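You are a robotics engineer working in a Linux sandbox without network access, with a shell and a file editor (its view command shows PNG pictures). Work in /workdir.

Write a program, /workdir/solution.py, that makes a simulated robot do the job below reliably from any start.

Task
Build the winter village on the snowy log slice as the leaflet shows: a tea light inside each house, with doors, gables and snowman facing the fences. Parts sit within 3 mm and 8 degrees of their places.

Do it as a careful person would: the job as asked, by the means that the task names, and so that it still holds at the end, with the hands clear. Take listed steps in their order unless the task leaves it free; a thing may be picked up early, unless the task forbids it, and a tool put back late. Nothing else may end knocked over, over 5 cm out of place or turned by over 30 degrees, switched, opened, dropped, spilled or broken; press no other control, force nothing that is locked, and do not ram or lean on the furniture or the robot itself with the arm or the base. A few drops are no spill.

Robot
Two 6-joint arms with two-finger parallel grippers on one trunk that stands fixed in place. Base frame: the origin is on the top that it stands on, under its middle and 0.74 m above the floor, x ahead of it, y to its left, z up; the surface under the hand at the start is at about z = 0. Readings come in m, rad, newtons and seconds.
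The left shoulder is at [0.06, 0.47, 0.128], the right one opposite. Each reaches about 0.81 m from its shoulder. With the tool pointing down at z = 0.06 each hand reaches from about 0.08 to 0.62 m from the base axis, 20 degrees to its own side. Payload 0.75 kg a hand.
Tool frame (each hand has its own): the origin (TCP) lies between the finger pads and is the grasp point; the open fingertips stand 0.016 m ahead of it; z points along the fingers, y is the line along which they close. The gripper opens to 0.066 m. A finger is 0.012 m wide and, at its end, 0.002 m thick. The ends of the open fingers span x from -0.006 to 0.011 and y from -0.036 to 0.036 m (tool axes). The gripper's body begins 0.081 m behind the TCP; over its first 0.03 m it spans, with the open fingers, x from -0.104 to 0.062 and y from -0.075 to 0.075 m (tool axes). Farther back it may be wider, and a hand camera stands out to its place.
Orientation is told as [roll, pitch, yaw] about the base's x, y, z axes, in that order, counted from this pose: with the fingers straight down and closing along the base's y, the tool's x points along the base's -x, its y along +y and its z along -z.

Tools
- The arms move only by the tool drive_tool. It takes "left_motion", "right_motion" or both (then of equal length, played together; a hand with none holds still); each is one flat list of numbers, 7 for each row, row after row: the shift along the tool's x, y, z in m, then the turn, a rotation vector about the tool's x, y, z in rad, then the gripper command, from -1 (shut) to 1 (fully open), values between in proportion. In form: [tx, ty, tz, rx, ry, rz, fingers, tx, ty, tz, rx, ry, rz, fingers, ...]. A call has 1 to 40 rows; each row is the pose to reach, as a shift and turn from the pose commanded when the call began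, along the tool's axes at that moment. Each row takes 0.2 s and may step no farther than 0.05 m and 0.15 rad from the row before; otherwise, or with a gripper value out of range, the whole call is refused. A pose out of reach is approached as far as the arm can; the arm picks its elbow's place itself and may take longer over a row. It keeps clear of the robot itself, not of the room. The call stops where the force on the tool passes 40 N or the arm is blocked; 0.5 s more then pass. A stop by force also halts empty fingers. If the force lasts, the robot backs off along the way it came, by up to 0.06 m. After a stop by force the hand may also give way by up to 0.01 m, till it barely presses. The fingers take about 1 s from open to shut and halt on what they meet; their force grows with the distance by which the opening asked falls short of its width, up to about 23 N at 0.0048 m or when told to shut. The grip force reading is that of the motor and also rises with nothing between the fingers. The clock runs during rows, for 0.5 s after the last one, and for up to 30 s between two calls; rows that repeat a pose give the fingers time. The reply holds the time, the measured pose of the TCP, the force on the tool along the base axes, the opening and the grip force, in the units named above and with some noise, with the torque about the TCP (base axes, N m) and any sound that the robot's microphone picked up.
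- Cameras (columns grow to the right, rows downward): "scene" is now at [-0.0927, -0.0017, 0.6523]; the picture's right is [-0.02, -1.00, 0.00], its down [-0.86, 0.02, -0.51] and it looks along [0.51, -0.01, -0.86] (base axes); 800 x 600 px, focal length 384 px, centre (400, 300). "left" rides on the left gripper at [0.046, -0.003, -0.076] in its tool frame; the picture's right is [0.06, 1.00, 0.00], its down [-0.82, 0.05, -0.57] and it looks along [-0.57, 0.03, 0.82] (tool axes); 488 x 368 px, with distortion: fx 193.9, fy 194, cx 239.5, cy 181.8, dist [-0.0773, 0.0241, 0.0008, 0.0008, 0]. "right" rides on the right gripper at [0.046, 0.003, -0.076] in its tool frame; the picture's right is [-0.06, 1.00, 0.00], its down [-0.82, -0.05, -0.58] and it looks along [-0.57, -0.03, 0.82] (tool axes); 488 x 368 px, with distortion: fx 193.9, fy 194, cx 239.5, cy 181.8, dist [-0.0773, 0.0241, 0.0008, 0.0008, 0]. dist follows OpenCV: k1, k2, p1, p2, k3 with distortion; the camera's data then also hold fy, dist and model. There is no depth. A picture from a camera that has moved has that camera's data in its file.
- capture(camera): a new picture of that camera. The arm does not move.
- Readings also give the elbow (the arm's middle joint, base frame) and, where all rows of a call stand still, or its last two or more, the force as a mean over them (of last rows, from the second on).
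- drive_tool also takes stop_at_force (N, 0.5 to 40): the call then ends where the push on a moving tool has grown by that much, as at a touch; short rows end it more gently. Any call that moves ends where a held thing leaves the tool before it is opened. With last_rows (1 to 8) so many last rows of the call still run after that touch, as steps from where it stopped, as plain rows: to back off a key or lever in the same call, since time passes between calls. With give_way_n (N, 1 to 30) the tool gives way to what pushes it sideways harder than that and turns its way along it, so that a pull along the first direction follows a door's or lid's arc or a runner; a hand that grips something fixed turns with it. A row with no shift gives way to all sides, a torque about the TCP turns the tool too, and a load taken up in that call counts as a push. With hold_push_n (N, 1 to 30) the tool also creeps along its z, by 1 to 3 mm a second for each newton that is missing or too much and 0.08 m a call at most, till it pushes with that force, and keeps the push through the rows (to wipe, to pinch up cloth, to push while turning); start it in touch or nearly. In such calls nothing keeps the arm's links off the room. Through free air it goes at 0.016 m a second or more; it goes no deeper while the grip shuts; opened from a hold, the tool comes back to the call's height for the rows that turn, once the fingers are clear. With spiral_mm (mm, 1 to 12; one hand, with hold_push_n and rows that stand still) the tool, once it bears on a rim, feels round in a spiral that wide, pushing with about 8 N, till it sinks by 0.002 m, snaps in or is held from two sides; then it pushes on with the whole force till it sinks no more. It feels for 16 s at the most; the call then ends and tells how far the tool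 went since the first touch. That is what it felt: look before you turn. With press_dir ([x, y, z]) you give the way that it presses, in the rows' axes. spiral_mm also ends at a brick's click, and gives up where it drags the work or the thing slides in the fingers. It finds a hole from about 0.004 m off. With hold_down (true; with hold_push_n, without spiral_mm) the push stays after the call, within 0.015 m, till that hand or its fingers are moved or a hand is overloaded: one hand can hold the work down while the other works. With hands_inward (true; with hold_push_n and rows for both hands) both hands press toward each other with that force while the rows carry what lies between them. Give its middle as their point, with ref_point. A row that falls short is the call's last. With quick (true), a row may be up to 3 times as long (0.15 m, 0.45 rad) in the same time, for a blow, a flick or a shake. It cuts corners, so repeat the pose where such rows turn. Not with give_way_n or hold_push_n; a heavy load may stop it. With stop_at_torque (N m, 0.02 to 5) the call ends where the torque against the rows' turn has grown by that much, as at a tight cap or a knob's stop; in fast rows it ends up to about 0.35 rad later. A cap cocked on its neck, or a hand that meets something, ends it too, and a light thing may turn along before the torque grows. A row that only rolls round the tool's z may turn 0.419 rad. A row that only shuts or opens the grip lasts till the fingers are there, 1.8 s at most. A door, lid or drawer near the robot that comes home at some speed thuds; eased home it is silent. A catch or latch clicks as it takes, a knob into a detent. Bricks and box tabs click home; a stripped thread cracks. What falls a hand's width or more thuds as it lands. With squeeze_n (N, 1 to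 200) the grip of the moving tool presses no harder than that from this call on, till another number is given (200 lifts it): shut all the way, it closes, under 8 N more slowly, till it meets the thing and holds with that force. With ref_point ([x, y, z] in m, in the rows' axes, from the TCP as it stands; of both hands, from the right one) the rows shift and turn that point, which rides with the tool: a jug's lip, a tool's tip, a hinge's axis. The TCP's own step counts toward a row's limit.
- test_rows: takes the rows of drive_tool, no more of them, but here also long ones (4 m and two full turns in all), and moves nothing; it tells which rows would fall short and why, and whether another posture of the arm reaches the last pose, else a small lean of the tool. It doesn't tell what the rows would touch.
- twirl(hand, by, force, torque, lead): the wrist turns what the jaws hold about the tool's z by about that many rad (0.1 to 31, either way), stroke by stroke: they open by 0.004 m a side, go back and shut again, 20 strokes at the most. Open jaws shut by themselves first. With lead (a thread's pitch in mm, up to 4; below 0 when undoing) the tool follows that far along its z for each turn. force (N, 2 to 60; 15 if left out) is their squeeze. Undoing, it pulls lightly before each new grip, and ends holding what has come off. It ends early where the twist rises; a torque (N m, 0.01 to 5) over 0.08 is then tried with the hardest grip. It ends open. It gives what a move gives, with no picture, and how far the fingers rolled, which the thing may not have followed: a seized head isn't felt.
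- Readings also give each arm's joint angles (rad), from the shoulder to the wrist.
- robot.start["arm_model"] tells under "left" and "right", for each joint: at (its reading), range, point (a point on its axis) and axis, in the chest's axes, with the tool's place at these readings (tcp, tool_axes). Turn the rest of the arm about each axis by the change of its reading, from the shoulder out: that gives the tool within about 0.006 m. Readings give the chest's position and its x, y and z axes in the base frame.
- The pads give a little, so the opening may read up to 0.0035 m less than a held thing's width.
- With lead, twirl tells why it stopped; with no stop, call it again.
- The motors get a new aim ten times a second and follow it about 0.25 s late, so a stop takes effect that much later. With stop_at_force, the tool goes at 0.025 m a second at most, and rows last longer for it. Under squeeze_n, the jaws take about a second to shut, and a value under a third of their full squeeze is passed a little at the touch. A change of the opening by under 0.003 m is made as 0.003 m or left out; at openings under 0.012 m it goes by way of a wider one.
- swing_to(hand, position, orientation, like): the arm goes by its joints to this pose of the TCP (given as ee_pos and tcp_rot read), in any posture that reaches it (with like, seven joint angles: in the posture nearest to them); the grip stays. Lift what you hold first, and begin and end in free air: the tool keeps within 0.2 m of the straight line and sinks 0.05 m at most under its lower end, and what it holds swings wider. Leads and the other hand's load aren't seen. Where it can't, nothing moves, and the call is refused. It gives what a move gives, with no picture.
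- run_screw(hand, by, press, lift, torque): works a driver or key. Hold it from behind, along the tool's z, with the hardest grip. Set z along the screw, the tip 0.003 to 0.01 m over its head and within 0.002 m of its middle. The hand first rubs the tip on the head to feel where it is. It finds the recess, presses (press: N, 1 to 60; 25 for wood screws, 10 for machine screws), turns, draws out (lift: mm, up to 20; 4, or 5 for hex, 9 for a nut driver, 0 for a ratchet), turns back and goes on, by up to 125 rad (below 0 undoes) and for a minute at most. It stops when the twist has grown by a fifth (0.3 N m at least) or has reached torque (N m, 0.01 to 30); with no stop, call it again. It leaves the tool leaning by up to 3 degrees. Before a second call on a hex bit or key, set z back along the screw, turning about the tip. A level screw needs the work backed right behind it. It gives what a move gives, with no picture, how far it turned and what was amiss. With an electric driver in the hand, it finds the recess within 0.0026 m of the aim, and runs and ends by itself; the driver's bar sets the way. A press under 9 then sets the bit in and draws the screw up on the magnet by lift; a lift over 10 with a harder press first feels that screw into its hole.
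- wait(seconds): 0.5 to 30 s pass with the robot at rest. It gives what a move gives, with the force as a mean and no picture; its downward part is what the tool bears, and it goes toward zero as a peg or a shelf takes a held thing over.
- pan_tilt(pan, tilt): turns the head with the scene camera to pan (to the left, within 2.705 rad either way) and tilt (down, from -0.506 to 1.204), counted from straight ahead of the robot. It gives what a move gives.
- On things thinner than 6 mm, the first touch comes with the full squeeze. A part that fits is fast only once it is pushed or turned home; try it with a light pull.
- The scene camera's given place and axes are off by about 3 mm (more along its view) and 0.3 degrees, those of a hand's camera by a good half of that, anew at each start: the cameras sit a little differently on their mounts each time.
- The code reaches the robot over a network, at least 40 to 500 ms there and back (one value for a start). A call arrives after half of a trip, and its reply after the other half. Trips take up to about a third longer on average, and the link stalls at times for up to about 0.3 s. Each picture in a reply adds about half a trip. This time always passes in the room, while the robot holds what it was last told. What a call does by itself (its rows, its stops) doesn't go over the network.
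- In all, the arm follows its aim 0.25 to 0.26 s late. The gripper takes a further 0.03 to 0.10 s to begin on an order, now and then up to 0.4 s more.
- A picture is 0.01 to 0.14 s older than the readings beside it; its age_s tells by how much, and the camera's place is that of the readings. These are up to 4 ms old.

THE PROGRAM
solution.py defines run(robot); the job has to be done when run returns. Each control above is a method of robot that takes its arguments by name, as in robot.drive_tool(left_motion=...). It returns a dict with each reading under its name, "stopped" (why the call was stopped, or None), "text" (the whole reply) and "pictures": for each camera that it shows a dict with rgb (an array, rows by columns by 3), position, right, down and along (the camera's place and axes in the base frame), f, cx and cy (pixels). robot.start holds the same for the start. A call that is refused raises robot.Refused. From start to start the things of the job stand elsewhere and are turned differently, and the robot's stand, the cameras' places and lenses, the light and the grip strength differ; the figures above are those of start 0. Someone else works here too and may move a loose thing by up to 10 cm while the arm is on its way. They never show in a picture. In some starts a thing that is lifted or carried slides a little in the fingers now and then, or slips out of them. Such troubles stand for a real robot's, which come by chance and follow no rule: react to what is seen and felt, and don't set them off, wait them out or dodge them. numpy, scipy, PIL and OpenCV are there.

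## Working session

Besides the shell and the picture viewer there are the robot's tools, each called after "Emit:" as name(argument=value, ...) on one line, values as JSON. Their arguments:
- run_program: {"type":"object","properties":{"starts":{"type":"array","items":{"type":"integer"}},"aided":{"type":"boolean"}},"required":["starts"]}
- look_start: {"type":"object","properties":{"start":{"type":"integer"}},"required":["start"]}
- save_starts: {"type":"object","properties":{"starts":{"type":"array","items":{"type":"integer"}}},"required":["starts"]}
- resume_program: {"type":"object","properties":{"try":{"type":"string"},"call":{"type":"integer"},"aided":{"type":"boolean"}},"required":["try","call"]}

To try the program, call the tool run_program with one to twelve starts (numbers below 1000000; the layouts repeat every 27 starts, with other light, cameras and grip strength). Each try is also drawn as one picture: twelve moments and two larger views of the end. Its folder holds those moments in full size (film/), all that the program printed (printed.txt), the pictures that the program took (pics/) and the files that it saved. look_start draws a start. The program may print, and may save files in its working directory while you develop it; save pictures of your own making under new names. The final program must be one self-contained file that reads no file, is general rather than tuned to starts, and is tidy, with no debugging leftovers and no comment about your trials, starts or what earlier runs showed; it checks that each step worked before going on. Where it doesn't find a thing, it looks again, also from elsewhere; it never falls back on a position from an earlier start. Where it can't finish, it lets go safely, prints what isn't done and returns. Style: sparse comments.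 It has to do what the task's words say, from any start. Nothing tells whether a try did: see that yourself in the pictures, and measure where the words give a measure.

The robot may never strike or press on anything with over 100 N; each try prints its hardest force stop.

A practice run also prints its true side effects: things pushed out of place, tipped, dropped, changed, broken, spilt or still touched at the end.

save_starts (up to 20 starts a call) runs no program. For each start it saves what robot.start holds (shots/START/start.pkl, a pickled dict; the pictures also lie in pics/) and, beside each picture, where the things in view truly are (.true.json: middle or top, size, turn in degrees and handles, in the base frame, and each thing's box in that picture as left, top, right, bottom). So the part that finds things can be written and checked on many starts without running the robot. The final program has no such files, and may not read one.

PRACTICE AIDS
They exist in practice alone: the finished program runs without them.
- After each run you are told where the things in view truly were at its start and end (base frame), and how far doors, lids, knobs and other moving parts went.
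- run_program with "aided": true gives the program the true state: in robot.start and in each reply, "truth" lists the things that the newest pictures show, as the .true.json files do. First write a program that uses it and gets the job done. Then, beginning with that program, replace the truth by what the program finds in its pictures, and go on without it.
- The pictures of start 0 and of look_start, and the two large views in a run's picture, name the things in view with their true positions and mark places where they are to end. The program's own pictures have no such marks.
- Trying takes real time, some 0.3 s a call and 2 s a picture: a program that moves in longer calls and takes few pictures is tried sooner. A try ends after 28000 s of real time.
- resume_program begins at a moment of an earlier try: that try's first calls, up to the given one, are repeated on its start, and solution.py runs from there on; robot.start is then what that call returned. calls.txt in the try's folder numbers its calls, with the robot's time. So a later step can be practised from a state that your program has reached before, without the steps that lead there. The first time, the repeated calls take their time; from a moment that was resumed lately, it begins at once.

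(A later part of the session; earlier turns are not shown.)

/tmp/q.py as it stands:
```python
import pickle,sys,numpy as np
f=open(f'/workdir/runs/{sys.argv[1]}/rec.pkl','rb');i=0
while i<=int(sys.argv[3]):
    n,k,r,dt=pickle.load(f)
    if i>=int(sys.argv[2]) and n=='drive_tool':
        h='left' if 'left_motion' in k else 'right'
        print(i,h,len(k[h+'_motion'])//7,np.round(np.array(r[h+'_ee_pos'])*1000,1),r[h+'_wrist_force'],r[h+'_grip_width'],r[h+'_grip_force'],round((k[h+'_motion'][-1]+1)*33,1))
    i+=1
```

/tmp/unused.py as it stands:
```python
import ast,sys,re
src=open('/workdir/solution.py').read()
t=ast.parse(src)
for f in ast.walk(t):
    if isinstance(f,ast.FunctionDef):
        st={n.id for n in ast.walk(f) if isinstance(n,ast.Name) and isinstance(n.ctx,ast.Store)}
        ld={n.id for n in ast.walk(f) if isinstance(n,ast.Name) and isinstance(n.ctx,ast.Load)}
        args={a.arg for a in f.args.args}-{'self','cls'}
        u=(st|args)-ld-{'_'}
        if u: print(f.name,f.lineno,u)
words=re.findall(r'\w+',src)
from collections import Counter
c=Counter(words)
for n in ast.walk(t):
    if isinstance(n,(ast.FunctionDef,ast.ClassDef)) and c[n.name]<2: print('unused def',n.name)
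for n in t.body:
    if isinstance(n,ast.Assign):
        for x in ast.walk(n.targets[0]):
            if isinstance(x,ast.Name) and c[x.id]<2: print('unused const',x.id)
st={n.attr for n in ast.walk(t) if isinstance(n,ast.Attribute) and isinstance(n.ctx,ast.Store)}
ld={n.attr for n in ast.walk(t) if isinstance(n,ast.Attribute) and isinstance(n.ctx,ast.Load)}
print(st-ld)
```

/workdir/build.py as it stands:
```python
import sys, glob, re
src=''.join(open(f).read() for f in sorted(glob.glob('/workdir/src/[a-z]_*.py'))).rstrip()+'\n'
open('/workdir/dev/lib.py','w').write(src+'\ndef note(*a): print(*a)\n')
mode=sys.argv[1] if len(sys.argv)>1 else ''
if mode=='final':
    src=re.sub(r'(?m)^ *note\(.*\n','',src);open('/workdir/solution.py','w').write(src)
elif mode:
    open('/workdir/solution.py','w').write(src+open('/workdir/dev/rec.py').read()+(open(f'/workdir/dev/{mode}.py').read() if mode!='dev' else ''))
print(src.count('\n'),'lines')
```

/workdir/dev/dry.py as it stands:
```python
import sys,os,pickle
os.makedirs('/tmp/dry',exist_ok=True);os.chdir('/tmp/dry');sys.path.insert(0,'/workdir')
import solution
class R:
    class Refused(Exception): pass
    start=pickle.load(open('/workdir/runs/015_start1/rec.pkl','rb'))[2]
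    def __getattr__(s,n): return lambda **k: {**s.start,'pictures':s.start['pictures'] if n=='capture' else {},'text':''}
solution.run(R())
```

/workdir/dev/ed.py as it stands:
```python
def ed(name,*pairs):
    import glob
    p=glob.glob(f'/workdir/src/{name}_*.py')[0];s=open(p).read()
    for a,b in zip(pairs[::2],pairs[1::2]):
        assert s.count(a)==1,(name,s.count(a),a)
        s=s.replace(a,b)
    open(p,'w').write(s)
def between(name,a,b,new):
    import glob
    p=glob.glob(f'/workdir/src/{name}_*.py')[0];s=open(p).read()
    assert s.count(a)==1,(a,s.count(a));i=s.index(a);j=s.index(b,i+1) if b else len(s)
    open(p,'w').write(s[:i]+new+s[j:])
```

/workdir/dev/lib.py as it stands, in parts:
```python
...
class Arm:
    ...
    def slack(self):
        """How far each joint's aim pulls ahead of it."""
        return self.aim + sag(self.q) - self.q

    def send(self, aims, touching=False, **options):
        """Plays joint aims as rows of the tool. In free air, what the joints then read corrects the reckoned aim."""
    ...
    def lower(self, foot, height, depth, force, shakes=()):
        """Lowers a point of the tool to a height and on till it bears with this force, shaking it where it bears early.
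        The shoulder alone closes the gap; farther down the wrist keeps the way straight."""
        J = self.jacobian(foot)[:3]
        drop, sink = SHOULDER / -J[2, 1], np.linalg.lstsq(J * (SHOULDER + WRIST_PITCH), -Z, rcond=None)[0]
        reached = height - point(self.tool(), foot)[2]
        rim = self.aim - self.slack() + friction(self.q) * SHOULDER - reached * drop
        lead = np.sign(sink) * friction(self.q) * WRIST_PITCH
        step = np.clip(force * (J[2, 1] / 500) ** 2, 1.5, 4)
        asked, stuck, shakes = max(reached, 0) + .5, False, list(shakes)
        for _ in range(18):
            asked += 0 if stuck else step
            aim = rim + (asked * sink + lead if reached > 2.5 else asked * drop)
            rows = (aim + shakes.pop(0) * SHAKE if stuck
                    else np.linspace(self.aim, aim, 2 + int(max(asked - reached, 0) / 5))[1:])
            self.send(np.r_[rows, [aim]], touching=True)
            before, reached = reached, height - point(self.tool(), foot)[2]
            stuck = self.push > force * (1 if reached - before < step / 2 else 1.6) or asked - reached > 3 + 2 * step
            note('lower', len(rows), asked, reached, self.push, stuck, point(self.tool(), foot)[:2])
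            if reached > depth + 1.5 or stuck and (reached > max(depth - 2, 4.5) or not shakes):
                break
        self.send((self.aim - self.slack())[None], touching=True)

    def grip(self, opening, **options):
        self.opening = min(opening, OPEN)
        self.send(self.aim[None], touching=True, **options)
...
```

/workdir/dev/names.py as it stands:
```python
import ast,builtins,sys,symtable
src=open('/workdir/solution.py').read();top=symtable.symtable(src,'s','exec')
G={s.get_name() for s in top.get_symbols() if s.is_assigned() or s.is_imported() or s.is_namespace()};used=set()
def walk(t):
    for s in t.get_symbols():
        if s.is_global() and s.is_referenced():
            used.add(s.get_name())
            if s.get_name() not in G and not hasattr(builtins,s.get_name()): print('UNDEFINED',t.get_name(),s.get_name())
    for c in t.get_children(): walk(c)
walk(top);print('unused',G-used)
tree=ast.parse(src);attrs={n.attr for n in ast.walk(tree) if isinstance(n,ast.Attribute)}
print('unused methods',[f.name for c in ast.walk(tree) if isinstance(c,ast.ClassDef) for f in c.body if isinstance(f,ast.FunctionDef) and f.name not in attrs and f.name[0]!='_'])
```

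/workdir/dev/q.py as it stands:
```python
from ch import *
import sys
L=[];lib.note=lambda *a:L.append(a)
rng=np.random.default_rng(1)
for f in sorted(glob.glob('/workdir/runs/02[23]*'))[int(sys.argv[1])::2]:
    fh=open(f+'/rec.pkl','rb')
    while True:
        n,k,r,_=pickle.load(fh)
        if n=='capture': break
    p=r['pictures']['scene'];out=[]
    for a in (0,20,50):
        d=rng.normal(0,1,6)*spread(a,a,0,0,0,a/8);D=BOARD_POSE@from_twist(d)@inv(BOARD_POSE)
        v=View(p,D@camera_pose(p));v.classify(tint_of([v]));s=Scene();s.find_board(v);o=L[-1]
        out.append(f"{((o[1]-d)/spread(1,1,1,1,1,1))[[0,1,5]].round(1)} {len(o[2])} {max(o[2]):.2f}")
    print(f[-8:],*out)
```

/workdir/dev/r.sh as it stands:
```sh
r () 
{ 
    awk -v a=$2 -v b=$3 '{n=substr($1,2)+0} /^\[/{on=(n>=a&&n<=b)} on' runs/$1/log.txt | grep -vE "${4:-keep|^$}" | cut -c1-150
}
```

```bash
cd /workdir && python /tmp/q.py 029_start174 700 722; source dev/r.sh; r 029_start174 700 722 "keep|settle|^$"; python /tmp/q.py 029_start180 474 488;r 029_start180 470 488 "keep|settle|^$"
```

```text
700 right 4 [ 219.4 -255.9   66.1] [-0.2, 1.0, 1.9] 0.0661 0.1 66.0
702 right 4 [ 218.9 -254.1   49.1] [-0.3, -0.7, 1.3] 0.0661 0.0 66.0
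703 right 1 [ 218.  -255.2   47.6] [0.1, 1.4, 1.1] 0.0661 0.0 66.0
704 right 1 [ 217.6 -256.1   46.3] [-1.1, -0.7, 4.7] 0.0555 9.3 0.0
705 right 6 [ 217.2 -258.8   69. ] [-0.5, 0.4, -1.9] 0.0555 9.6 0.0
707 right 19 [261.4  49.  102.9] [1.4, 6.7, 0.9] 0.0555 10.2 0.0
709 right 6 [261.4  47.1  78.6] [0.5, 1.4, 1.3] 0.0555 9.2 0.0
711 right 1 [261.5  46.7  75.6] [-0.8, -1.9, 0.6] 0.0555 10.1 0.0
712 right 1 [261.5  47.1  75.6] [-0.7, -0.2, 2.7] 0.0555 9.9 0.0
713 right 2 [261.1  47.2  60.5] [-0.1, 2.4, 8.2] 0.0555 10.3 0.0
714 right 1 [261.2  47.1  59.8] [-1.7, -3.7, 8.6] 0.0559 10.6 0.0
716 right 1 [261.7  47.1  60.2] [-1.8, -1.2, 13.9] 0.0654 0.0 66.0
717 right 6 [261.6  44.2  65.3] [-0.4, -3.0, -1.7] 0.0661 0.2 66.0
718 right 4 [261.4  43.8  84.6] [-0.2, -1.2, -1.5] 0.0661 0.1 66.0
720 right 21 [ 216.1 -350.2   86.2] [0.8, -0.3, 1.2] 0.0661 0.0 66.0
722 right 4 [ 219.  -347.8   63.6] [-0.4, 0.0, 1.4] 0.0661 0.1 66.0
[700] look fence [0.9 -0.0 0.8 -0.0 0.0 0.4] 0.52 0.52 238.61
[702] look fence [-0.4 -0.1 0.7 -0.0 0.0 -0.2] 0.57 0.57 304.32
[705] grip fence [-0.8 0.5 0.1 0.1 -0.4 0.3] 55.50 56.00
[707] hold fence [-0.2 0.1 0.3 -0.1 0.6 0.5] 0.55 [-0.2 0.1 0.4 -0.1 0.8 0.5] 0.55 new
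[707] PLAN 16 fence 2.21 True right 56.50 66.00 <209.0 -258.1 67.9 yaw 0.6 tilt 14.6> <255.8 47.7 63.9 yaw 0.7 tilt 15.0>
[709] hold fence [0.6 0.1 2.2 -0.1 0.2 0.3] 0.52 [0.2 0.1 3.2 -0.2 0.4 0.3] 0.52 new
[709] village [328.8 -0.4 41.6 0.0 0.1 0.1] 0.61
[711] hold fence [0.7 0.1 1.8 -0.4 0.7 0.0] 0.46 [0.3 0.1 2.9 -0.4 1.8 0.2] 0.46 same
[711] village [329.2 -0.3 41.8 -0.0 -0.0 0.2] 0.61
[714] lower 1 4.55 15.29 8.20 True [256.4 46.7]
[716] hold fence [1.5 0.2 2.3 -0.2 0.3 -1.3] 0.22 [-1.4 0.0 -4.8 -1.6 1.4 0.5] 0.42 new
[716] SLID
[716] village [329.7 -0.8 41.7 -0.0 -0.1 0.2] 0.60
[716] PECK fence 0 [0.1 0.4 -0.1 0.1 -0.7 -0.0] [257.6 46.5] 10 [-0.8 -0.0 1.2 -0.0 1.7 0.0]
[720] village [328.9 -0.4 41.9 0.0 0.1 0.3] 0.63
[720] SEATED fence [0.1 0.0 0.8 -0.1 2.1 -0.4] 0.46 [0.5 0.1 0.3 -0.0 0.5 -0.3] 0.46
[720] PLAN 17 fence 4.12 True right 66.00 66.00 <211.3 -345.3 44.5 yaw -0.1 tilt 7.8> <258.7 -48.7 63.7 yaw 0.3 tilt 7.4>
[722] look fence [1.2 -0.1 0.6 -0.0 0.0 -0.2] 0.55 0.55 230.36
474 left 1 [282.7  93.5  83.6] [0.1, -0.6, 0.9] 0.0334 4.1 0.0
475 left 3 [282.6  94.   76.8] [-0.1, 0.8, 0.3] 0.0334 4.0 0.0
476 left 2 [282.3  94.3  75. ] [1.0, 0.8, 0.2] 0.0334 3.9 0.0
477 left 2 [282.1  94.   73.4] [0.2, 0.8, 0.6] 0.0334 3.9 0.0
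478 left 2 [282.1  93.4  72.1] [0.1, 1.3, 0.6] 0.0333 3.6 0.0
479 left 2 [281.9  93.2  70.3] [-0.1, 1.9, 3.2] 0.0333 4.3 0.0
480 left 2 [281.8  93.3  68.8] [-0.8, 0.7, 2.6] 0.0333 3.9 0.0
481 left 2 [282.   93.   68.6] [0.2, 0.3, 3.9] 0.0332 3.9 0.0
482 left 1 [282.1  93.   68.5] [0.0, -0.1, 2.1] 0.0329 6.7 0.0
484 left 1 [282.2  91.6  69.4] [1.3, -2.3, 5.0] 0.0483 0.0 48.4
485 left 6 [281.4  95.6  83. ] [-0.8, 0.0, -2.1] 0.049 0.2 48.4
486 left 4 [280.2 101.9 112.1] [0.4, 0.3, -2.5] 0.049 0.0 48.4
488 left 16 [301.5 434.1 217.1] [2.5, -0.8, 0.6] 0.049 0.0 48.4
[471] hold green fir [-1.0 -0.2 0.2 0.2 -0.4 0.1] 0.49 [-1.1 -0.1 0.9 0.3 -2.0 -0.1] 0.50 same
[471] village [328.0 -0.2 42.6 0.3 0.1 0.4] 0.59
[474] hold green fir [-0.5 -0.0 0.2 0.2 -0.6 0.0] 0.50 [-0.9 -0.0 0.8 -0.0 -2.7 -0.6] 0.50 same
[474] village [328.2 -0.2 43.0 0.1 -0.1 0.2] 0.57
[476] lower 2 2.22 2.37 0.30 False [291.4 111.6]
[477] lower 1 3.94 4.13 0.20 False [291.0 111.9]
[478] lower 1 5.66 5.69 0.60 False [290.7 111.7]
[479] lower 1 7.38 6.96 0.60 False [290.7 111.1]
[480] lower 1 9.10 8.72 3.20 False [290.5 110.9]
[481] lower 1 10.82 10.19 2.60 False [290.4 111.2]
[482] lower 1 12.53 10.39 3.90 True [290.7 110.9]
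[484] hold green fir [-0.5 0.3 0.3 -0.8 -0.6 1.3] 0.47 [0.2 1.0 -0.4 -2.1 1.5 1.0] 0.49 new
[484] village [328.1 -0.0 42.7 0.1 -0.1 0.2] 0.62
[484] PECK green fir 0 [0.5 0.2 -0.0 -0.6 -0.1 -0.6] [291.7 110.9] 10 [-1.0 -0.0 -0.1 2.6 0.8 -0.2]
[488] village [327.7 -0.3 42.9 0.4 0.2 0.4] 0.57
[488] SEATED green fir [1.6 0.7 -1.4 1.1 -3.5 -1.3] 0.49 [0.2 0.2 -0.0 0.0 -0.1 -1.3] 0.42
[488] PLAN 13 teal fir 3.99 True right 50.00 42.00 <487.3 -349.8 37.6 yaw -63.7 tilt 30.0> <284.0 -108.1 69.9 yaw -14.7 tilt 29.7>
```

```bash
cd /workdir && cat > /tmp/e.py <<'E'
from ed import *
ed('d',"""        step = np.clip(force * (J[2, 1] / 500) ** 2, 1.5, 4)
""","""        give = (J[2, 1] / 500) ** 2
        step = np.clip(force * give, 1.5, 4)
""","""        self.send((self.aim - self.slack())[None], touching=True)
""","""        self.send((self.aim - self.slack())[None], touching=True)
        if self.push > 3:
            self.send((self.aim - .8 * (self.push - 1) * give * drop)[None], touching=True)
""")
E
dev/py /tmp/e.py; ls dev /tmp/*.png 2>/dev/null | head -80; ls | head -30
```

```text
/tmp/a.png
/tmp/b.png
/tmp/m0.png
/tmp/m1.png
/tmp/m2.png
/tmp/sn0.png
/tmp/sn13.png
/tmp/sn17.png
/tmp/sn23.png
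/tmp/sn7.png
/tmp/sn8.png

dev:
__pycache__
b1.py
b2.py
c1.py
c2.py
c3.py
cache.py
cache2.py
cache3.py
cache4.py
calfit0.py
ch.py
d1.py
d2.py
d3.py
d4.py
d5.py
dr.py
dry.py
dry2.py
dv.py
e1.py
e2.py
e3.py
ed.py
f2.py
f3.py
f4.py
f5.py
f6.py
f7.py
f8.py
fr.py
g1.py
g2.py
g3.py
gt.py
h1.py
h2.py
h3.py
h4.py
h5.py
h6.py
kin0.py
lg.sh
lib.py
m1.py
m10.py
m11.py
m12.py
m13.py
m14.py
m15.py
m16.py
m2.py
m3.py
m4.py
m5.py
m6.py
m7.py
m8.py
m9.py
meas0.py
names.py
o9.py
old.py
ov.py
build.py
cache
dev
pics
runs
shots
solution.py
src
src_017
src_018
src_019
src_020
src_021
src_023
start0
summ.py
tab.py
```

```bash
cd /workdir; ls pics | head -30
```

```text
a.jpg
a.png
f0.jpg
f1.jpg
ov.jpg
ov2.jpg
```

```bash
cd /workdir && python build.py x3 && python dev/names.py; timeout 100 python dev/dry.py | tail -2; python build.py final && python -m py_compile solution.py && grep -n "note(\|open(\|import\b" solution.py; python /tmp/unused.py; cp -r src src_031; cp solution.py /tmp/final_031.py
```

```text
2053 lines
unused {'HOLE', 'run'}
unused methods []
END calls 181 wall 43 in calls 0

2033 lines
2:import itertools
3:from collections import Counter
4:from contextlib import suppress
5:from functools import cached_property
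7:import cv2
8:import numpy as np
9:from scipy.optimize import least_squares
10:from scipy.spatial import cKDTree
11:from scipy.spatial.transform import Rotation
unused def run
set()
```

Emit:
run_program(starts=[300,301,302,303,304,305,306,307])

```text
start 300: the program ran to its end; ended at 970 s after 647 calls; force stops 0; side effects: none; picture: runs/031_start300/film.png
truly, at the start (base frame, m): snowy log slice middle [0.33, 0.0, 0.027], turned -90.0 degrees; battery tea light middle [0.199, 0.419, 0.018], turned 119.0 degrees; red cottage middle [0.458, 0.354, 0.035], turned -24.0 degrees; red gabled roof middle [0.451, -0.353, 0.032], turned -91.0 degrees; battery tea light middle [0.14, 0.275, 0.018], turned 149.0 degrees; white chapel middle [0.42, 0.272, 0.035], turned -170.0 degrees; white gabled roof middle [0.42, -0.265, 0.032], turned -100.0 degrees; battery tea light middle [0.127, 0.173, 0.018], turned -149.0 degrees; blue cottage middle [0.286, 0.344, 0.035], turned 105.0 degrees; blue gabled roof middle [0.348, -0.331, 0.032], turned 88.0 degrees; clock tower middle [0.446, 0.182, 0.058], turned 168.0 degrees; tower spire middle [0.449, -0.192, 0.041], turned -86.0 degrees; green village fir middle [0.278, 0.27, 0.055], turned -67.0 degrees; green village fir middle [0.348, 0.2, 0.055], turned -105.0 degrees; teal village fir middle [0.32, -0.27, 0.043], turned -90.0 degrees; picket fence middle [0.21, -0.255, 0.029], turned -90.0 degrees
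truly, at the end (base frame, m): snowy log slice middle [0.33, 0.0, 0.027], turned -90.0 degrees; red cottage middle [0.348, 0.088, 0.059], turned -90.0 degrees; red gabled roof middle [0.348, 0.088, 0.095], turned -90.0 degrees; white chapel middle [0.388, 0.011, 0.059], turned -90.0 degrees; white gabled roof middle [0.388, 0.011, 0.095], turned -90.0 degrees; blue cottage middle [0.346, -0.094, 0.059], turned -90.0 degrees; blue gabled roof middle [0.346, -0.094, 0.095], turned 90.0 degrees; clock tower middle [0.396, -0.042, 0.078], turned 180.0 degrees; tower spire middle [0.396, -0.042, 0.143], turned -90.0 degrees; green village fir middle [0.292, 0.112, 0.075], turned -90.0 degrees; green village fir middle [0.404, 0.068, 0.075], turned -120.0 degrees; teal village fir middle [0.286, -0.108, 0.063], turned 108.0 degrees; picket fence middle [0.256, -0.048, 0.049], turned -90.0 degrees; picket fence middle [0.256, 0.048, 0.049], turned -90.0 degrees; little snowman middle [0.307, 0.022, 0.06], turned -89.0 degrees; model street lantern middle [0.312, -0.03, 0.069], turned -110.0 degrees
Setback: a pose is out of reach

start 301: the program ran to its end; ended at 1015 s after 598 calls; force stops 0; side effects: none; picture: runs/031_start301/film.png
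truly, at the start (base frame, m): snowy log slice middle [0.33, 0.0, 0.027], turned -90.0 degrees; battery tea light middle [0.131, 0.297, 0.018], turned 23.0 degrees; red cottage middle [0.489, 0.393, 0.031], turned 85.0 degrees; red gabled roof middle [0.44, -0.418, 0.026], turned -97.0 degrees; battery tea light middle [0.209, 0.269, 0.03], turned -179.0 degrees; white chapel middle [0.395, 0.304, 0.035], turned 101.0 degrees; white gabled roof middle [0.404, -0.316, 0.032], turned -114.0 degrees; battery tea light middle [0.177, 0.0, 0.03], turned -18.0 degrees; blue cottage middle [0.295, 0.34, 0.035], turned -154.0 degrees; blue gabled roof middle [0.32, -0.355, 0.032], turned -10.0 degrees; clock tower middle [0.385, 0.187, 0.058], turned -61.0 degrees; tower spire middle [0.386, -0.19, 0.041], turned -94.0 degrees; green village fir middle [0.32, 0.275, 0.055], turned -90.0 degrees; green village fir middle [0.31, 0.205, 0.055], turned -90.0 degrees; teal village fir middle [0.293, -0.28, 0.043], turned -31.0 degrees; picket fence middle [0.21, -0.255, 0.029], turned -90.0 degrees
truly, at the end (base frame, m): snowy log slice middle [0.33, 0.0, 0.027], turned -90.0 degrees; red cottage middle [0.348, 0.089, 0.059], turned -90.0 degrees; red gabled roof middle [0.348, 0.089, 0.095], turned 90.0 degrees; white chapel middle [0.388, 0.012, 0.059], turned -90.0 degrees; white gabled roof middle [0.388, 0.013, 0.095], turned -90.0 degrees; blue cottage middle [0.346, -0.094, 0.059], turned -90.0 degrees; blue gabled roof middle [0.346, -0.094, 0.095], turned 90.0 degrees; clock tower middle [0.396, -0.042, 0.078], turned 180.0 degrees; tower spire middle [0.396, -0.042, 0.143], turned 179.0 degrees; green village fir middle [0.404, 0.068, 0.075], turned -111.0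 degrees; green village fir middle [0.292, 0.112, 0.075], turned 59.0 degrees; teal village fir middle [0.286, -0.108, 0.063], turned 0.0 degrees; picket fence middle [0.256, -0.047, 0.049], turned -90.0 degrees; picket fence middle [0.256, 0.048, 0.049], turned -90.0 degrees; little snowman middle [0.307, 0.022, 0.06], turned -90.0 degrees; model street lantern middle [0.312, -0.03, 0.069], turned -58.0 degrees

start 302: the program ran to its end; ended at 874 s after 623 calls; force stops 0; side effects: none; picture: runs/031_start302/film.png
truly, at the start (base frame, m): snowy log slice middle [0.33, 0.0, 0.027], turned -90.0 degrees; battery tea light middle [0.206, 0.396, 0.03], turned 132.0 degrees; red cottage middle [0.38, 0.25, 0.035], turned 167.0 degrees; red gabled roof middle [0.44, -0.371, 0.032], turned 68.0 degrees; battery tea light middle [0.235, 0.242, 0.03], turned -92.0 degrees; white chapel middle [0.468, 0.261, 0.035], turned -99.0 degrees; white gabled roof middle [0.42, -0.265, 0.032], turned -100.0 degrees; battery tea light middle [0.127, 0.252, 0.018], turned 149.0 degrees; blue cottage middle [0.333, 0.384, 0.035], turned 54.0 degrees; blue gabled roof middle [0.32, -0.355, 0.032], turned -10.0 degrees; clock tower middle [0.425, 0.195, 0.058], turned -90.0 degrees; tower spire middle [0.418, -0.188, 0.041], turned -130.0 degrees; green village fir middle [0.3, 0.305, 0.055], turned 153.0 degrees; green village fir middle [0.31, 0.205, 0.055], turned -90.0 degrees; teal village fir middle [0.32, -0.27, 0.043], turned -90.0 degrees; picket fence middle [0.21, -0.255, 0.029], turned -90.0 degrees
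truly, at the end (base frame, m): snowy log slice middle [0.33, 0.0, 0.027], turned -90.0 degrees; red cottage middle [0.348, 0.088, 0.059], turned -90.0 degrees; red gabled roof middle [0.349, 0.089, 0.095], turned -90.0 degrees; white chapel middle [0.388, 0.012, 0.059], turned -90.0 degrees; white gabled roof middle [0.388, 0.013, 0.095], turned -90.0 degrees; blue cottage middle [0.347, -0.094, 0.059], turned -90.0 degrees; blue gabled roof middle [0.347, -0.093, 0.095], turned 90.0 degrees; clock tower middle [0.396, -0.042, 0.078], turned -90.0 degrees; tower spire middle [0.396, -0.042, 0.143], turned -91.0 degrees; green village fir middle [0.292, 0.112, 0.075], turned -81.0 degrees; green village fir middle [0.404, 0.068, 0.075], turned -90.0 degrees; teal village fir middle [0.286, -0.108, 0.063], turned 143.0 degrees; picket fence middle [0.256, -0.048, 0.049], turned -90.0 degrees; picket fence middle [0.256, 0.048, 0.049], turned -90.0 degrees; little snowman middle [0.308, 0.022, 0.06], turned -89.0 degrees; model street lantern middle [0.312, -0.03, 0.069], turned -60.0 degrees

start 303: the program ran to its end; ended at 1419 s after 886 calls; force stops 0; side effects: none; picture: runs/031_start303/film.png
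truly, at the start (base frame, m): snowy log slice middle [0.33, 0.0, 0.027], turned -90.0 degrees; battery tea light middle [0.218, 0.383, 0.03], turned 5.0 degrees; red cottage middle [0.475, 0.375, 0.035], turned 141.0 degrees; red gabled roof middle [0.406, -0.376, 0.032], turned -59.0 degrees; battery tea light middle [0.12, 0.137, 0.018], turned 115.0 degrees; white chapel middle [0.42, 0.272, 0.035], turned -170.0 degrees; white gabled roof middle [0.42, -0.265, 0.032], turned -100.0 degrees; battery tea light middle [0.145, -0.022, 0.024], turned -36.0 degrees; blue cottage middle [0.286, 0.346, 0.035], turned -113.0 degrees; blue gabled roof middle [0.289, -0.391, 0.032], turned -92.0 degrees; clock tower middle [0.398, 0.183, 0.058], turned 176.0 degrees; tower spire middle [0.396, -0.182, 0.041], turned 3.0 degrees; green village fir middle [0.293, 0.266, 0.055], turned -8.0 degrees; green village fir middle [0.342, 0.212, 0.055], turned -97.0 degrees; teal village fir middle [0.359, -0.274, 0.043], turned 0.0 degrees; picket fence middle [0.21, -0.255, 0.029], turned -90.0 degrees
truly, at the end (base frame, m): snowy log slice middle [0.33, 0.0, 0.027], turned -90.0 degrees; red cottage middle [0.348, 0.088, 0.059], turned -90.0 degrees; red gabled roof middle [0.349, 0.088, 0.095], turned -91.0 degrees; white chapel middle [0.389, 0.011, 0.059], turned -90.0 degrees; white gabled roof middle [0.388, 0.011, 0.095], turned 90.0 degrees; blue cottage middle [0.346, -0.094, 0.059], turned -89.0 degrees; blue gabled roof middle [0.346, -0.094, 0.095], turned -89.0 degrees; clock tower middle [0.397, -0.042, 0.078], turned 179.0 degrees; tower spire middle [0.397, -0.042, 0.143], turned 0.0 degrees; green village fir middle [0.292, 0.112, 0.075], turned 130.0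 degrees; green village fir middle [0.405, 0.068, 0.075], turned -113.0 degrees; teal village fir middle [0.287, -0.108, 0.063], turned -135.0 degrees; picket fence middle [0.256, -0.048, 0.049], turned -90.0 degrees; picket fence middle [0.257, 0.048, 0.049], turned -90.0 degrees; little snowman middle [0.307, 0.022, 0.06], turned -88.0 degrees; model street lantern middle [0.313, -0.03, 0.069], turned -109.0 degrees

start 304: the program ran to its end; ended at 908 s after 616 calls; force stops 0; side effects: none; picture: runs/031_start304/film.png
truly, at the start (base frame, m): snowy log slice middle [0.33, 0.0, 0.027], turned -90.0 degrees; battery tea light middle [0.146, 0.312, 0.024], turned 150.0 degrees; red cottage middle [0.473, 0.375, 0.035], turned -35.0 degrees; red gabled roof middle [0.463, -0.371, 0.032], turned -18.0 degrees; battery tea light middle [0.242, 0.381, 0.03], turned 160.0 degrees; white chapel middle [0.45, 0.253, 0.035], turned 111.0 degrees; white gabled roof middle [0.383, -0.42, 0.027], turned -155.0 degrees; battery tea light middle [0.18, 0.002, 0.03], turned -119.0 degrees; blue cottage middle [0.32, 0.355, 0.035], turned -82.0 degrees; blue gabled roof middle [0.288, -0.415, 0.027], turned -68.0 degrees; clock tower middle [0.425, 0.195, 0.058], turned -90.0 degrees; tower spire middle [0.365, -0.189, 0.041], turned -156.0 degrees; green village fir middle [0.271, 0.282, 0.055], turned -22.0 degrees; green village fir middle [0.36, 0.208, 0.055], turned -29.0 degrees; teal village fir middle [0.326, -0.304, 0.043], turned 71.0 degrees; picket fence middle [0.21, -0.255, 0.029], turned -90.0 degrees
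truly, at the end (base frame, m): snowy log slice middle [0.33, 0.0, 0.027], turned -90.0 degrees; red cottage middle [0.349, 0.089, 0.059], turned -90.0 degrees; red gabled roof middle [0.349, 0.089, 0.095], turned -90.0 degrees; white chapel middle [0.388, 0.013, 0.059], turned -90.0 degrees; white gabled roof middle [0.389, 0.013, 0.095], turned -90.0 degrees; blue cottage middle [0.346, -0.094, 0.059], turned -90.0 degrees; blue gabled roof middle [0.346, -0.095, 0.095], turned 90.0 degrees; clock tower middle [0.396, -0.042, 0.078], turned -90.0 degrees; tower spire middle [0.396, -0.041, 0.143], turned -90.0 degrees; green village fir middle [0.292, 0.112, 0.075], turned 127.0 degrees; green village fir middle [0.404, 0.068, 0.075], turned -34.0 degrees; teal village fir middle [0.286, -0.108, 0.063], turned -64.0 degrees; picket fence middle [0.256, -0.047, 0.049], turned -90.0 degrees; picket fence middle [0.256, 0.049, 0.049], turned -90.0 degrees; little snowman middle [0.307, 0.022, 0.06], turned -89.0 degrees; model street lantern middle [0.312, -0.029, 0.069], turned -104.0 degrees

start 305: the program ran to its end; ended at 979 s after 635 calls; force stops 0; side effects: none; picture: runs/031_start305/film.png
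truly, at the start (base frame, m): snowy log slice middle [0.33, 0.0, 0.027], turned -90.0 degrees; battery tea light middle [0.188, 0.391, 0.03], turned 42.0 degrees; red cottage middle [0.495, 0.351, 0.032], turned 148.0 degrees; red gabled roof middle [0.464, -0.367, 0.032], turned 42.0 degrees; battery tea light middle [0.178, 0.279, 0.03], turned 169.0 degrees; white chapel middle [0.502, 0.25, 0.03], turned -169.0 degrees; white gabled roof middle [0.479, -0.264, 0.032], turned -144.0 degrees; battery tea light middle [0.264, 0.433, 0.017], turned 179.0 degrees; blue cottage middle [0.353, 0.357, 0.035], turned 77.0 degrees; blue gabled roof middle [0.274, -0.366, 0.032], turned 133.0 degrees; clock tower middle [0.425, 0.195, 0.058], turned -90.0 degrees; tower spire middle [0.397, -0.201, 0.041], turned -14.0 degrees; green village fir middle [0.289, 0.282, 0.055], turned -104.0 degrees; green village fir middle [0.36, 0.203, 0.055], turned 98.0 degrees; teal village fir middle [0.32, -0.27, 0.043], turned -90.0 degrees; picket fence middle [0.21, -0.255, 0.029], turned -90.0 degrees
truly, at the end (base frame, m): snowy log slice middle [0.33, 0.0, 0.027], turned -90.0 degrees; red cottage middle [0.348, 0.088, 0.059], turned -90.0 degrees; red gabled roof middle [0.348, 0.089, 0.095], turned -90.0 degrees; white chapel middle [0.388, 0.012, 0.059], turned -90.0 degrees; white gabled roof middle [0.388, 0.012, 0.095], turned -89.0 degrees; blue cottage middle [0.346, -0.094, 0.059], turned -90.0 degrees; blue gabled roof middle [0.347, -0.093, 0.095], turned -90.0 degrees; clock tower middle [0.396, -0.042, 0.078], turned -89.0 degrees; tower spire middle [0.397, -0.042, 0.143], turned 1.0 degrees; green village fir middle [0.292, 0.112, 0.075], turned -132.0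 degrees; green village fir middle [0.405, 0.068, 0.075], turned 90.0 degrees; teal village fir middle [0.286, -0.108, 0.063], turned 131.0 degrees; picket fence middle [0.256, -0.048, 0.049], turned -90.0 degrees; picket fence middle [0.257, 0.048, 0.049], turned -90.0 degrees; little snowman middle [0.308, 0.022, 0.06], turned -89.0 degrees; model street lantern middle [0.312, -0.03, 0.069], turned -55.0 degrees

start 306: the program ran to its end; ended at 1018 s after 674 calls; force stops 0; side effects: none; picture: runs/031_start306/film.png
truly, at the start (base frame, m): snowy log slice middle [0.33, 0.0, 0.027], turned -90.0 degrees; battery tea light middle [0.17, 0.312, 0.03], turned 22.0 degrees; red cottage middle [0.403, 0.388, 0.035], turned 55.0 degrees; red gabled roof middle [0.449, -0.349, 0.032], turned -53.0 degrees; battery tea light middle [0.242, 0.268, 0.03], turned -70.0 degrees; white chapel middle [0.461, 0.272, 0.035], turned -142.0 degrees; white gabled roof middle [0.42, -0.265, 0.032], turned -100.0 degrees; battery tea light middle [0.17, -0.075, 0.03], turned 79.0 degrees; blue cottage middle [0.479, 0.362, 0.035], turned 103.0 degrees; blue gabled roof middle [0.303, -0.382, 0.032], turned 97.0 degrees; clock tower middle [0.346, 0.193, 0.058], turned -23.0 degrees; tower spire middle [0.43, -0.185, 0.041], turned -70.0 degrees; green village fir middle [0.277, 0.367, 0.055], turned 94.0 degrees; green village fir middle [0.283, 0.198, 0.055], turned 167.0 degrees; teal village fir middle [0.362, -0.349, 0.043], turned 109.0 degrees; picket fence middle [0.21, -0.255, 0.029], turned -90.0 degrees
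truly, at the end (base frame, m): snowy log slice middle [0.33, 0.0, 0.027], turned -90.0 degrees; red cottage middle [0.348, 0.089, 0.059], turned -90.0 degrees; red gabled roof middle [0.347, 0.089, 0.095], turned -90.0 degrees; white chapel middle [0.388, 0.012, 0.059], turned -90.0 degrees; white gabled roof middle [0.388, 0.013, 0.095], turned -91.0 degrees; blue cottage middle [0.347, -0.093, 0.059], turned -90.0 degrees; blue gabled roof middle [0.347, -0.093, 0.095], turned -90.0 degrees; clock tower middle [0.396, -0.041, 0.078], turned 0.0 degrees; tower spire middle [0.397, -0.041, 0.143], turned 0.0 degrees; green village fir middle [0.292, 0.112, 0.075], turned -145.0 degrees; green village fir middle [0.404, 0.068, 0.075], turned 166.0 degrees; teal village fir middle [0.286, -0.108, 0.063], turned -19.0 degrees; picket fence middle [0.256, 0.049, 0.049], turned -90.0 degrees; picket fence middle [0.256, -0.048, 0.049], turned -90.0 degrees; little snowman middle [0.308, 0.023, 0.06], turned -89.0 degrees; model street lantern middle [0.312, -0.03, 0.069], turned -91.0 degrees

start 307: the program ran to its end; ended at 1085 s after 690 calls; force stops 0; side effects: none; picture: runs/031_start307/film.png
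truly, at the start (base frame, m): snowy log slice middle [0.33, 0.0, 0.027], turned -90.0 degrees; battery tea light middle [0.192, 0.363, 0.03], turned 145.0 degrees; red cottage middle [0.4, 0.359, 0.035], turned -66.0 degrees; red gabled roof middle [0.448, -0.421, 0.026], turned -84.0 degrees; battery tea light middle [0.164, 0.023, 0.03], turned -66.0 degrees; white chapel middle [0.491, 0.364, 0.032], turned 127.0 degrees; white gabled roof middle [0.458, -0.286, 0.032], turned -88.0 degrees; battery tea light middle [0.166, 0.189, 0.03], turned -120.0 degrees; blue cottage middle [0.292, 0.382, 0.035], turned 139.0 degrees; blue gabled roof middle [0.301, -0.334, 0.032], turned 155.0 degrees; clock tower middle [0.386, 0.207, 0.058], turned 85.0 degrees; tower spire middle [0.382, -0.186, 0.041], turned -174.0 degrees; green village fir middle [0.434, 0.281, 0.055], turned 21.0 degrees; green village fir middle [0.31, 0.205, 0.055], turned -90.0 degrees; teal village fir middle [0.395, -0.242, 0.043], turned -122.0 degrees; picket fence middle [0.21, -0.255, 0.029], turned -90.0 degrees
truly, at the end (base frame, m): snowy log slice middle [0.33, 0.0, 0.027], turned -90.0 degrees; red cottage middle [0.348, 0.089, 0.059], turned -90.0 degrees; red gabled roof middle [0.348, 0.089, 0.095], turned 90.0 degrees; white chapel middle [0.389, 0.012, 0.059], turned -90.0 degrees; white gabled roof middle [0.389, 0.013, 0.095], turned -90.0 degrees; blue cottage middle [0.346, -0.093, 0.059], turned -90.0 degrees; blue gabled roof middle [0.347, -0.093, 0.095], turned -90.0 degrees; clock tower middle [0.396, -0.042, 0.078], turned 90.0 degrees; tower spire middle [0.396, -0.042, 0.143], turned 179.0 degrees; green village fir middle [0.404, 0.068, 0.075], turned -172.0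 degrees; green village fir middle [0.293, 0.112, 0.075], turned -97.0 degrees; teal village fir middle [0.286, -0.107, 0.063], turned 104.0 degrees; picket fence middle [0.256, -0.047, 0.049], turned -90.0 degrees; picket fence middle [0.256, 0.049, 0.049], turned -90.0 degrees; little snowman middle [0.307, 0.022, 0.06], turned -89.0 degrees; model street lantern middle [0.312, -0.03, 0.069], turned -111.0 degrees
```

```bash
cd /workdir; cat runs/031*/printed.txt; ls runs/031_start303 runs/031_start303/pics | head -20; ls runs/031_start303/pics | wc -l; python - <<'E'
import json,glob
for f in sorted(glob.glob('/workdir/runs/031_start303/pics/*.json'))[::2]:
    j=json.load(open(f));print(f.split('/')[-1][:-5],[round(x*1000) for x in j['position']],end=' | ')
E
```

```text
Setback: a pose is out of reach
runs/031_start303:
calls.txt
film
film.png
pics
printed.txt
solution.py

runs/031_start303/pics:
000_left.json
000_left.png
000_right.json
000_right.png
000_scene.json
000_scene.png
004_scene.json
004_scene.png
006_left.json
006_left.png
009_left.json
452
000_left [238, 207, 381] | 000_scene [-102, -3, 644] | 006_left [235, 58, 276] | 012_left [286, -17, 263] | 017_left [190, 318, 260] | 022_left [467, 332, 276] | 028_right [236, -52, 275] | 034_right [287, 17, 261] | 039_right [190, -320, 261] | 044_right [466, -329, 277] | 051_left [110, 185, 150] | 062_left [110, 189, 129] | 067_left [327, 130, 145] | 081_left [329, 126, 138] | 088_left [178, 418, 152] | 096_left [177, 420, 136] | 104_left [364, 64, 141] | 116_left [366, 64, 174] | 122_right [89, -14, 127] | 130_right [347, -99, 173] | 143_right [343, -100, 146] | 151_left [557, 275, 157] | 156_left [550, 488, 159] | 161_left [501, 417, 149] | 170_left [312, 89, 201] | 183_left [314, 88, 157] | 190_left [485, 136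, 142] | 195_left [401, 405, 99] | 200_left [405, 337, 137] | 208_left [332, 13, 187] | 223_left [334, 11, 148] | 231_right [408, -120, 131] | 236_right [251, 12, 123] | 241_left [317, 420, 146] | 248_left [314, 421, 122] | 258_left [348, -5, 129] | 272_left [352, -3, 165] | 278_right [209, -94, 119] | 284_right [440, -449, 103] | 293_right [346, 10, 172] | 305_right [342, 8, 148] | 311_right [438, -192, 137] | 320_right [430, -195, 116] | 324_right [384, -60, 169] | 335_right [384, -63, 202] | 340_right [280, -434, 134] | 348_right [344, -133, 209] | 359_right [344, -130, 181] | 373_right [345, -127, 180] | 388_right [345, -121, 178] | 403_right [347, -124, 177] | 417_right [346, -122, 175] | 423_right [345, -121, 184] | 432_right [346, -119, 181] | 443_right [347, -119, 179] | 453_right [347, -118, 178] | 465_right [349, -117, 176] | 481_right [348, -111, 196] | 487_right [346, -133, 169] | 500_right [347, -134, 166] | 514_right [346, -130, 167] | 526_right [351, -125, 160] | 534_right [344, -125, 159] | 542_right [338, -129, 161] | 558_right [342, -129, 157] | 572_right [344, -124, 152] | 578_right [345, -128, 157] | 590_right [344, -125, 150] | 597_left [400, 268, 176] | 604_left [401, 267, 148] | 610_left [398, 41, 162] | 625_left [400, 45, 161] | 635_left [400, 44, 192] | 640_right [394, -234, 123] | 649_right [391, -96, 234] | 660_right [393, -93, 207] | 667_left [386, 292, 150] | 675_left [382, 290, 107] | 680_left [467, 139, 118] | 699_left [463, 141, 143] | 703_left [338, 337, 114] | 710_left [229, 91, 144] | 728_left [226, 95, 107] | 736_right [395, -347, 138] | 744_right [392, -345, 115] | 748_right [207, -84, 126] | 761_right [208, -84, 152] | 765_right [351, -270, 155] | 773_right [328, -101, 196] | 784_right [329, -98, 154] | 791_right [75, -149, 150] | 799_right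 [76, -147, 130] | 809_right [374, -574, 72] | 812_right [323, -545, 142] | 816_right [354, -513, 125] | 823_right [254, 23, 169] | 839_right [254, 30, 137] | 845_right [230, -30, 175] | 851_right [154, -339, 132] | 860_right [206, 55, 178] | 873_right [206, 55, 136] | 879_right [154, -251, 161] | 887_right [154, -251, 138] | 892_right [201, -46, 150] | 905_right [202, -45, 181] | 910_left [240, 58, 275] | 914_left [294, -11, 259] | 918_left [196, 320, 257] | 922_left [470, 336, 272] | 927_right [231, -50, 273] | 931_right [285, 18, 265] | 935_right [186, -320, 261] | 940_right [465, -333, 273] | 
```

View /workdir/runs/031_start303/film.png

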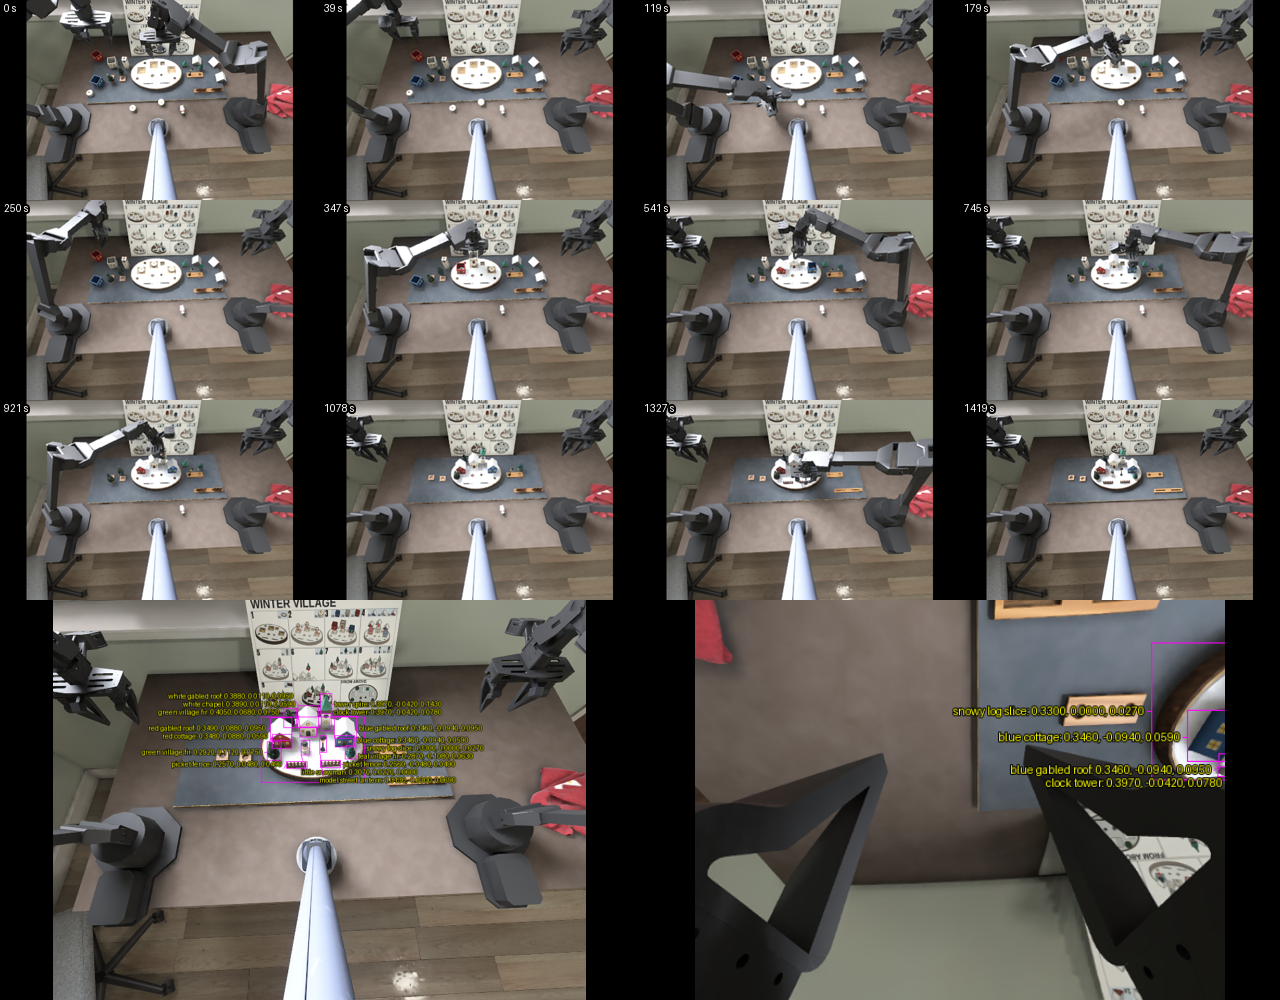

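```bash
cd /workdir && cat > /tmp/mont.py <<'E'
import sys,glob,cv2,numpy as np,json
d,lo,hi=sys.argv[1],int(sys.argv[2]),int(sys.argv[3])
fs=[f for f in sorted(glob.glob(f'/workdir/runs/{d}/pics/*.png')) if lo<=int(f.split('/')[-1].split('_')[0])<=hi]
ims=[]
for f in fs:
    im=cv2.imread(f)[::-1,::-1][20:250,130:360].copy()
    j=json.load(open(f[:-3]+'json'))
    cv2.putText(im,f.split('/')[-1][:-4]+' '+str([round(x*1000) for x in j['position']]),(2,12),0,.38,(0,255,255),1);ims.append(im)
while len(ims)%7: ims.append(0*ims[0])
cv2.imwrite('/tmp/a.png',np.vstack([np.hstack(ims[i:i+7]) for i in range(0,len(ims),7)]));print(len(fs))
E
python /tmp/mont.py 031_start303 338 596
```

```text
46
```

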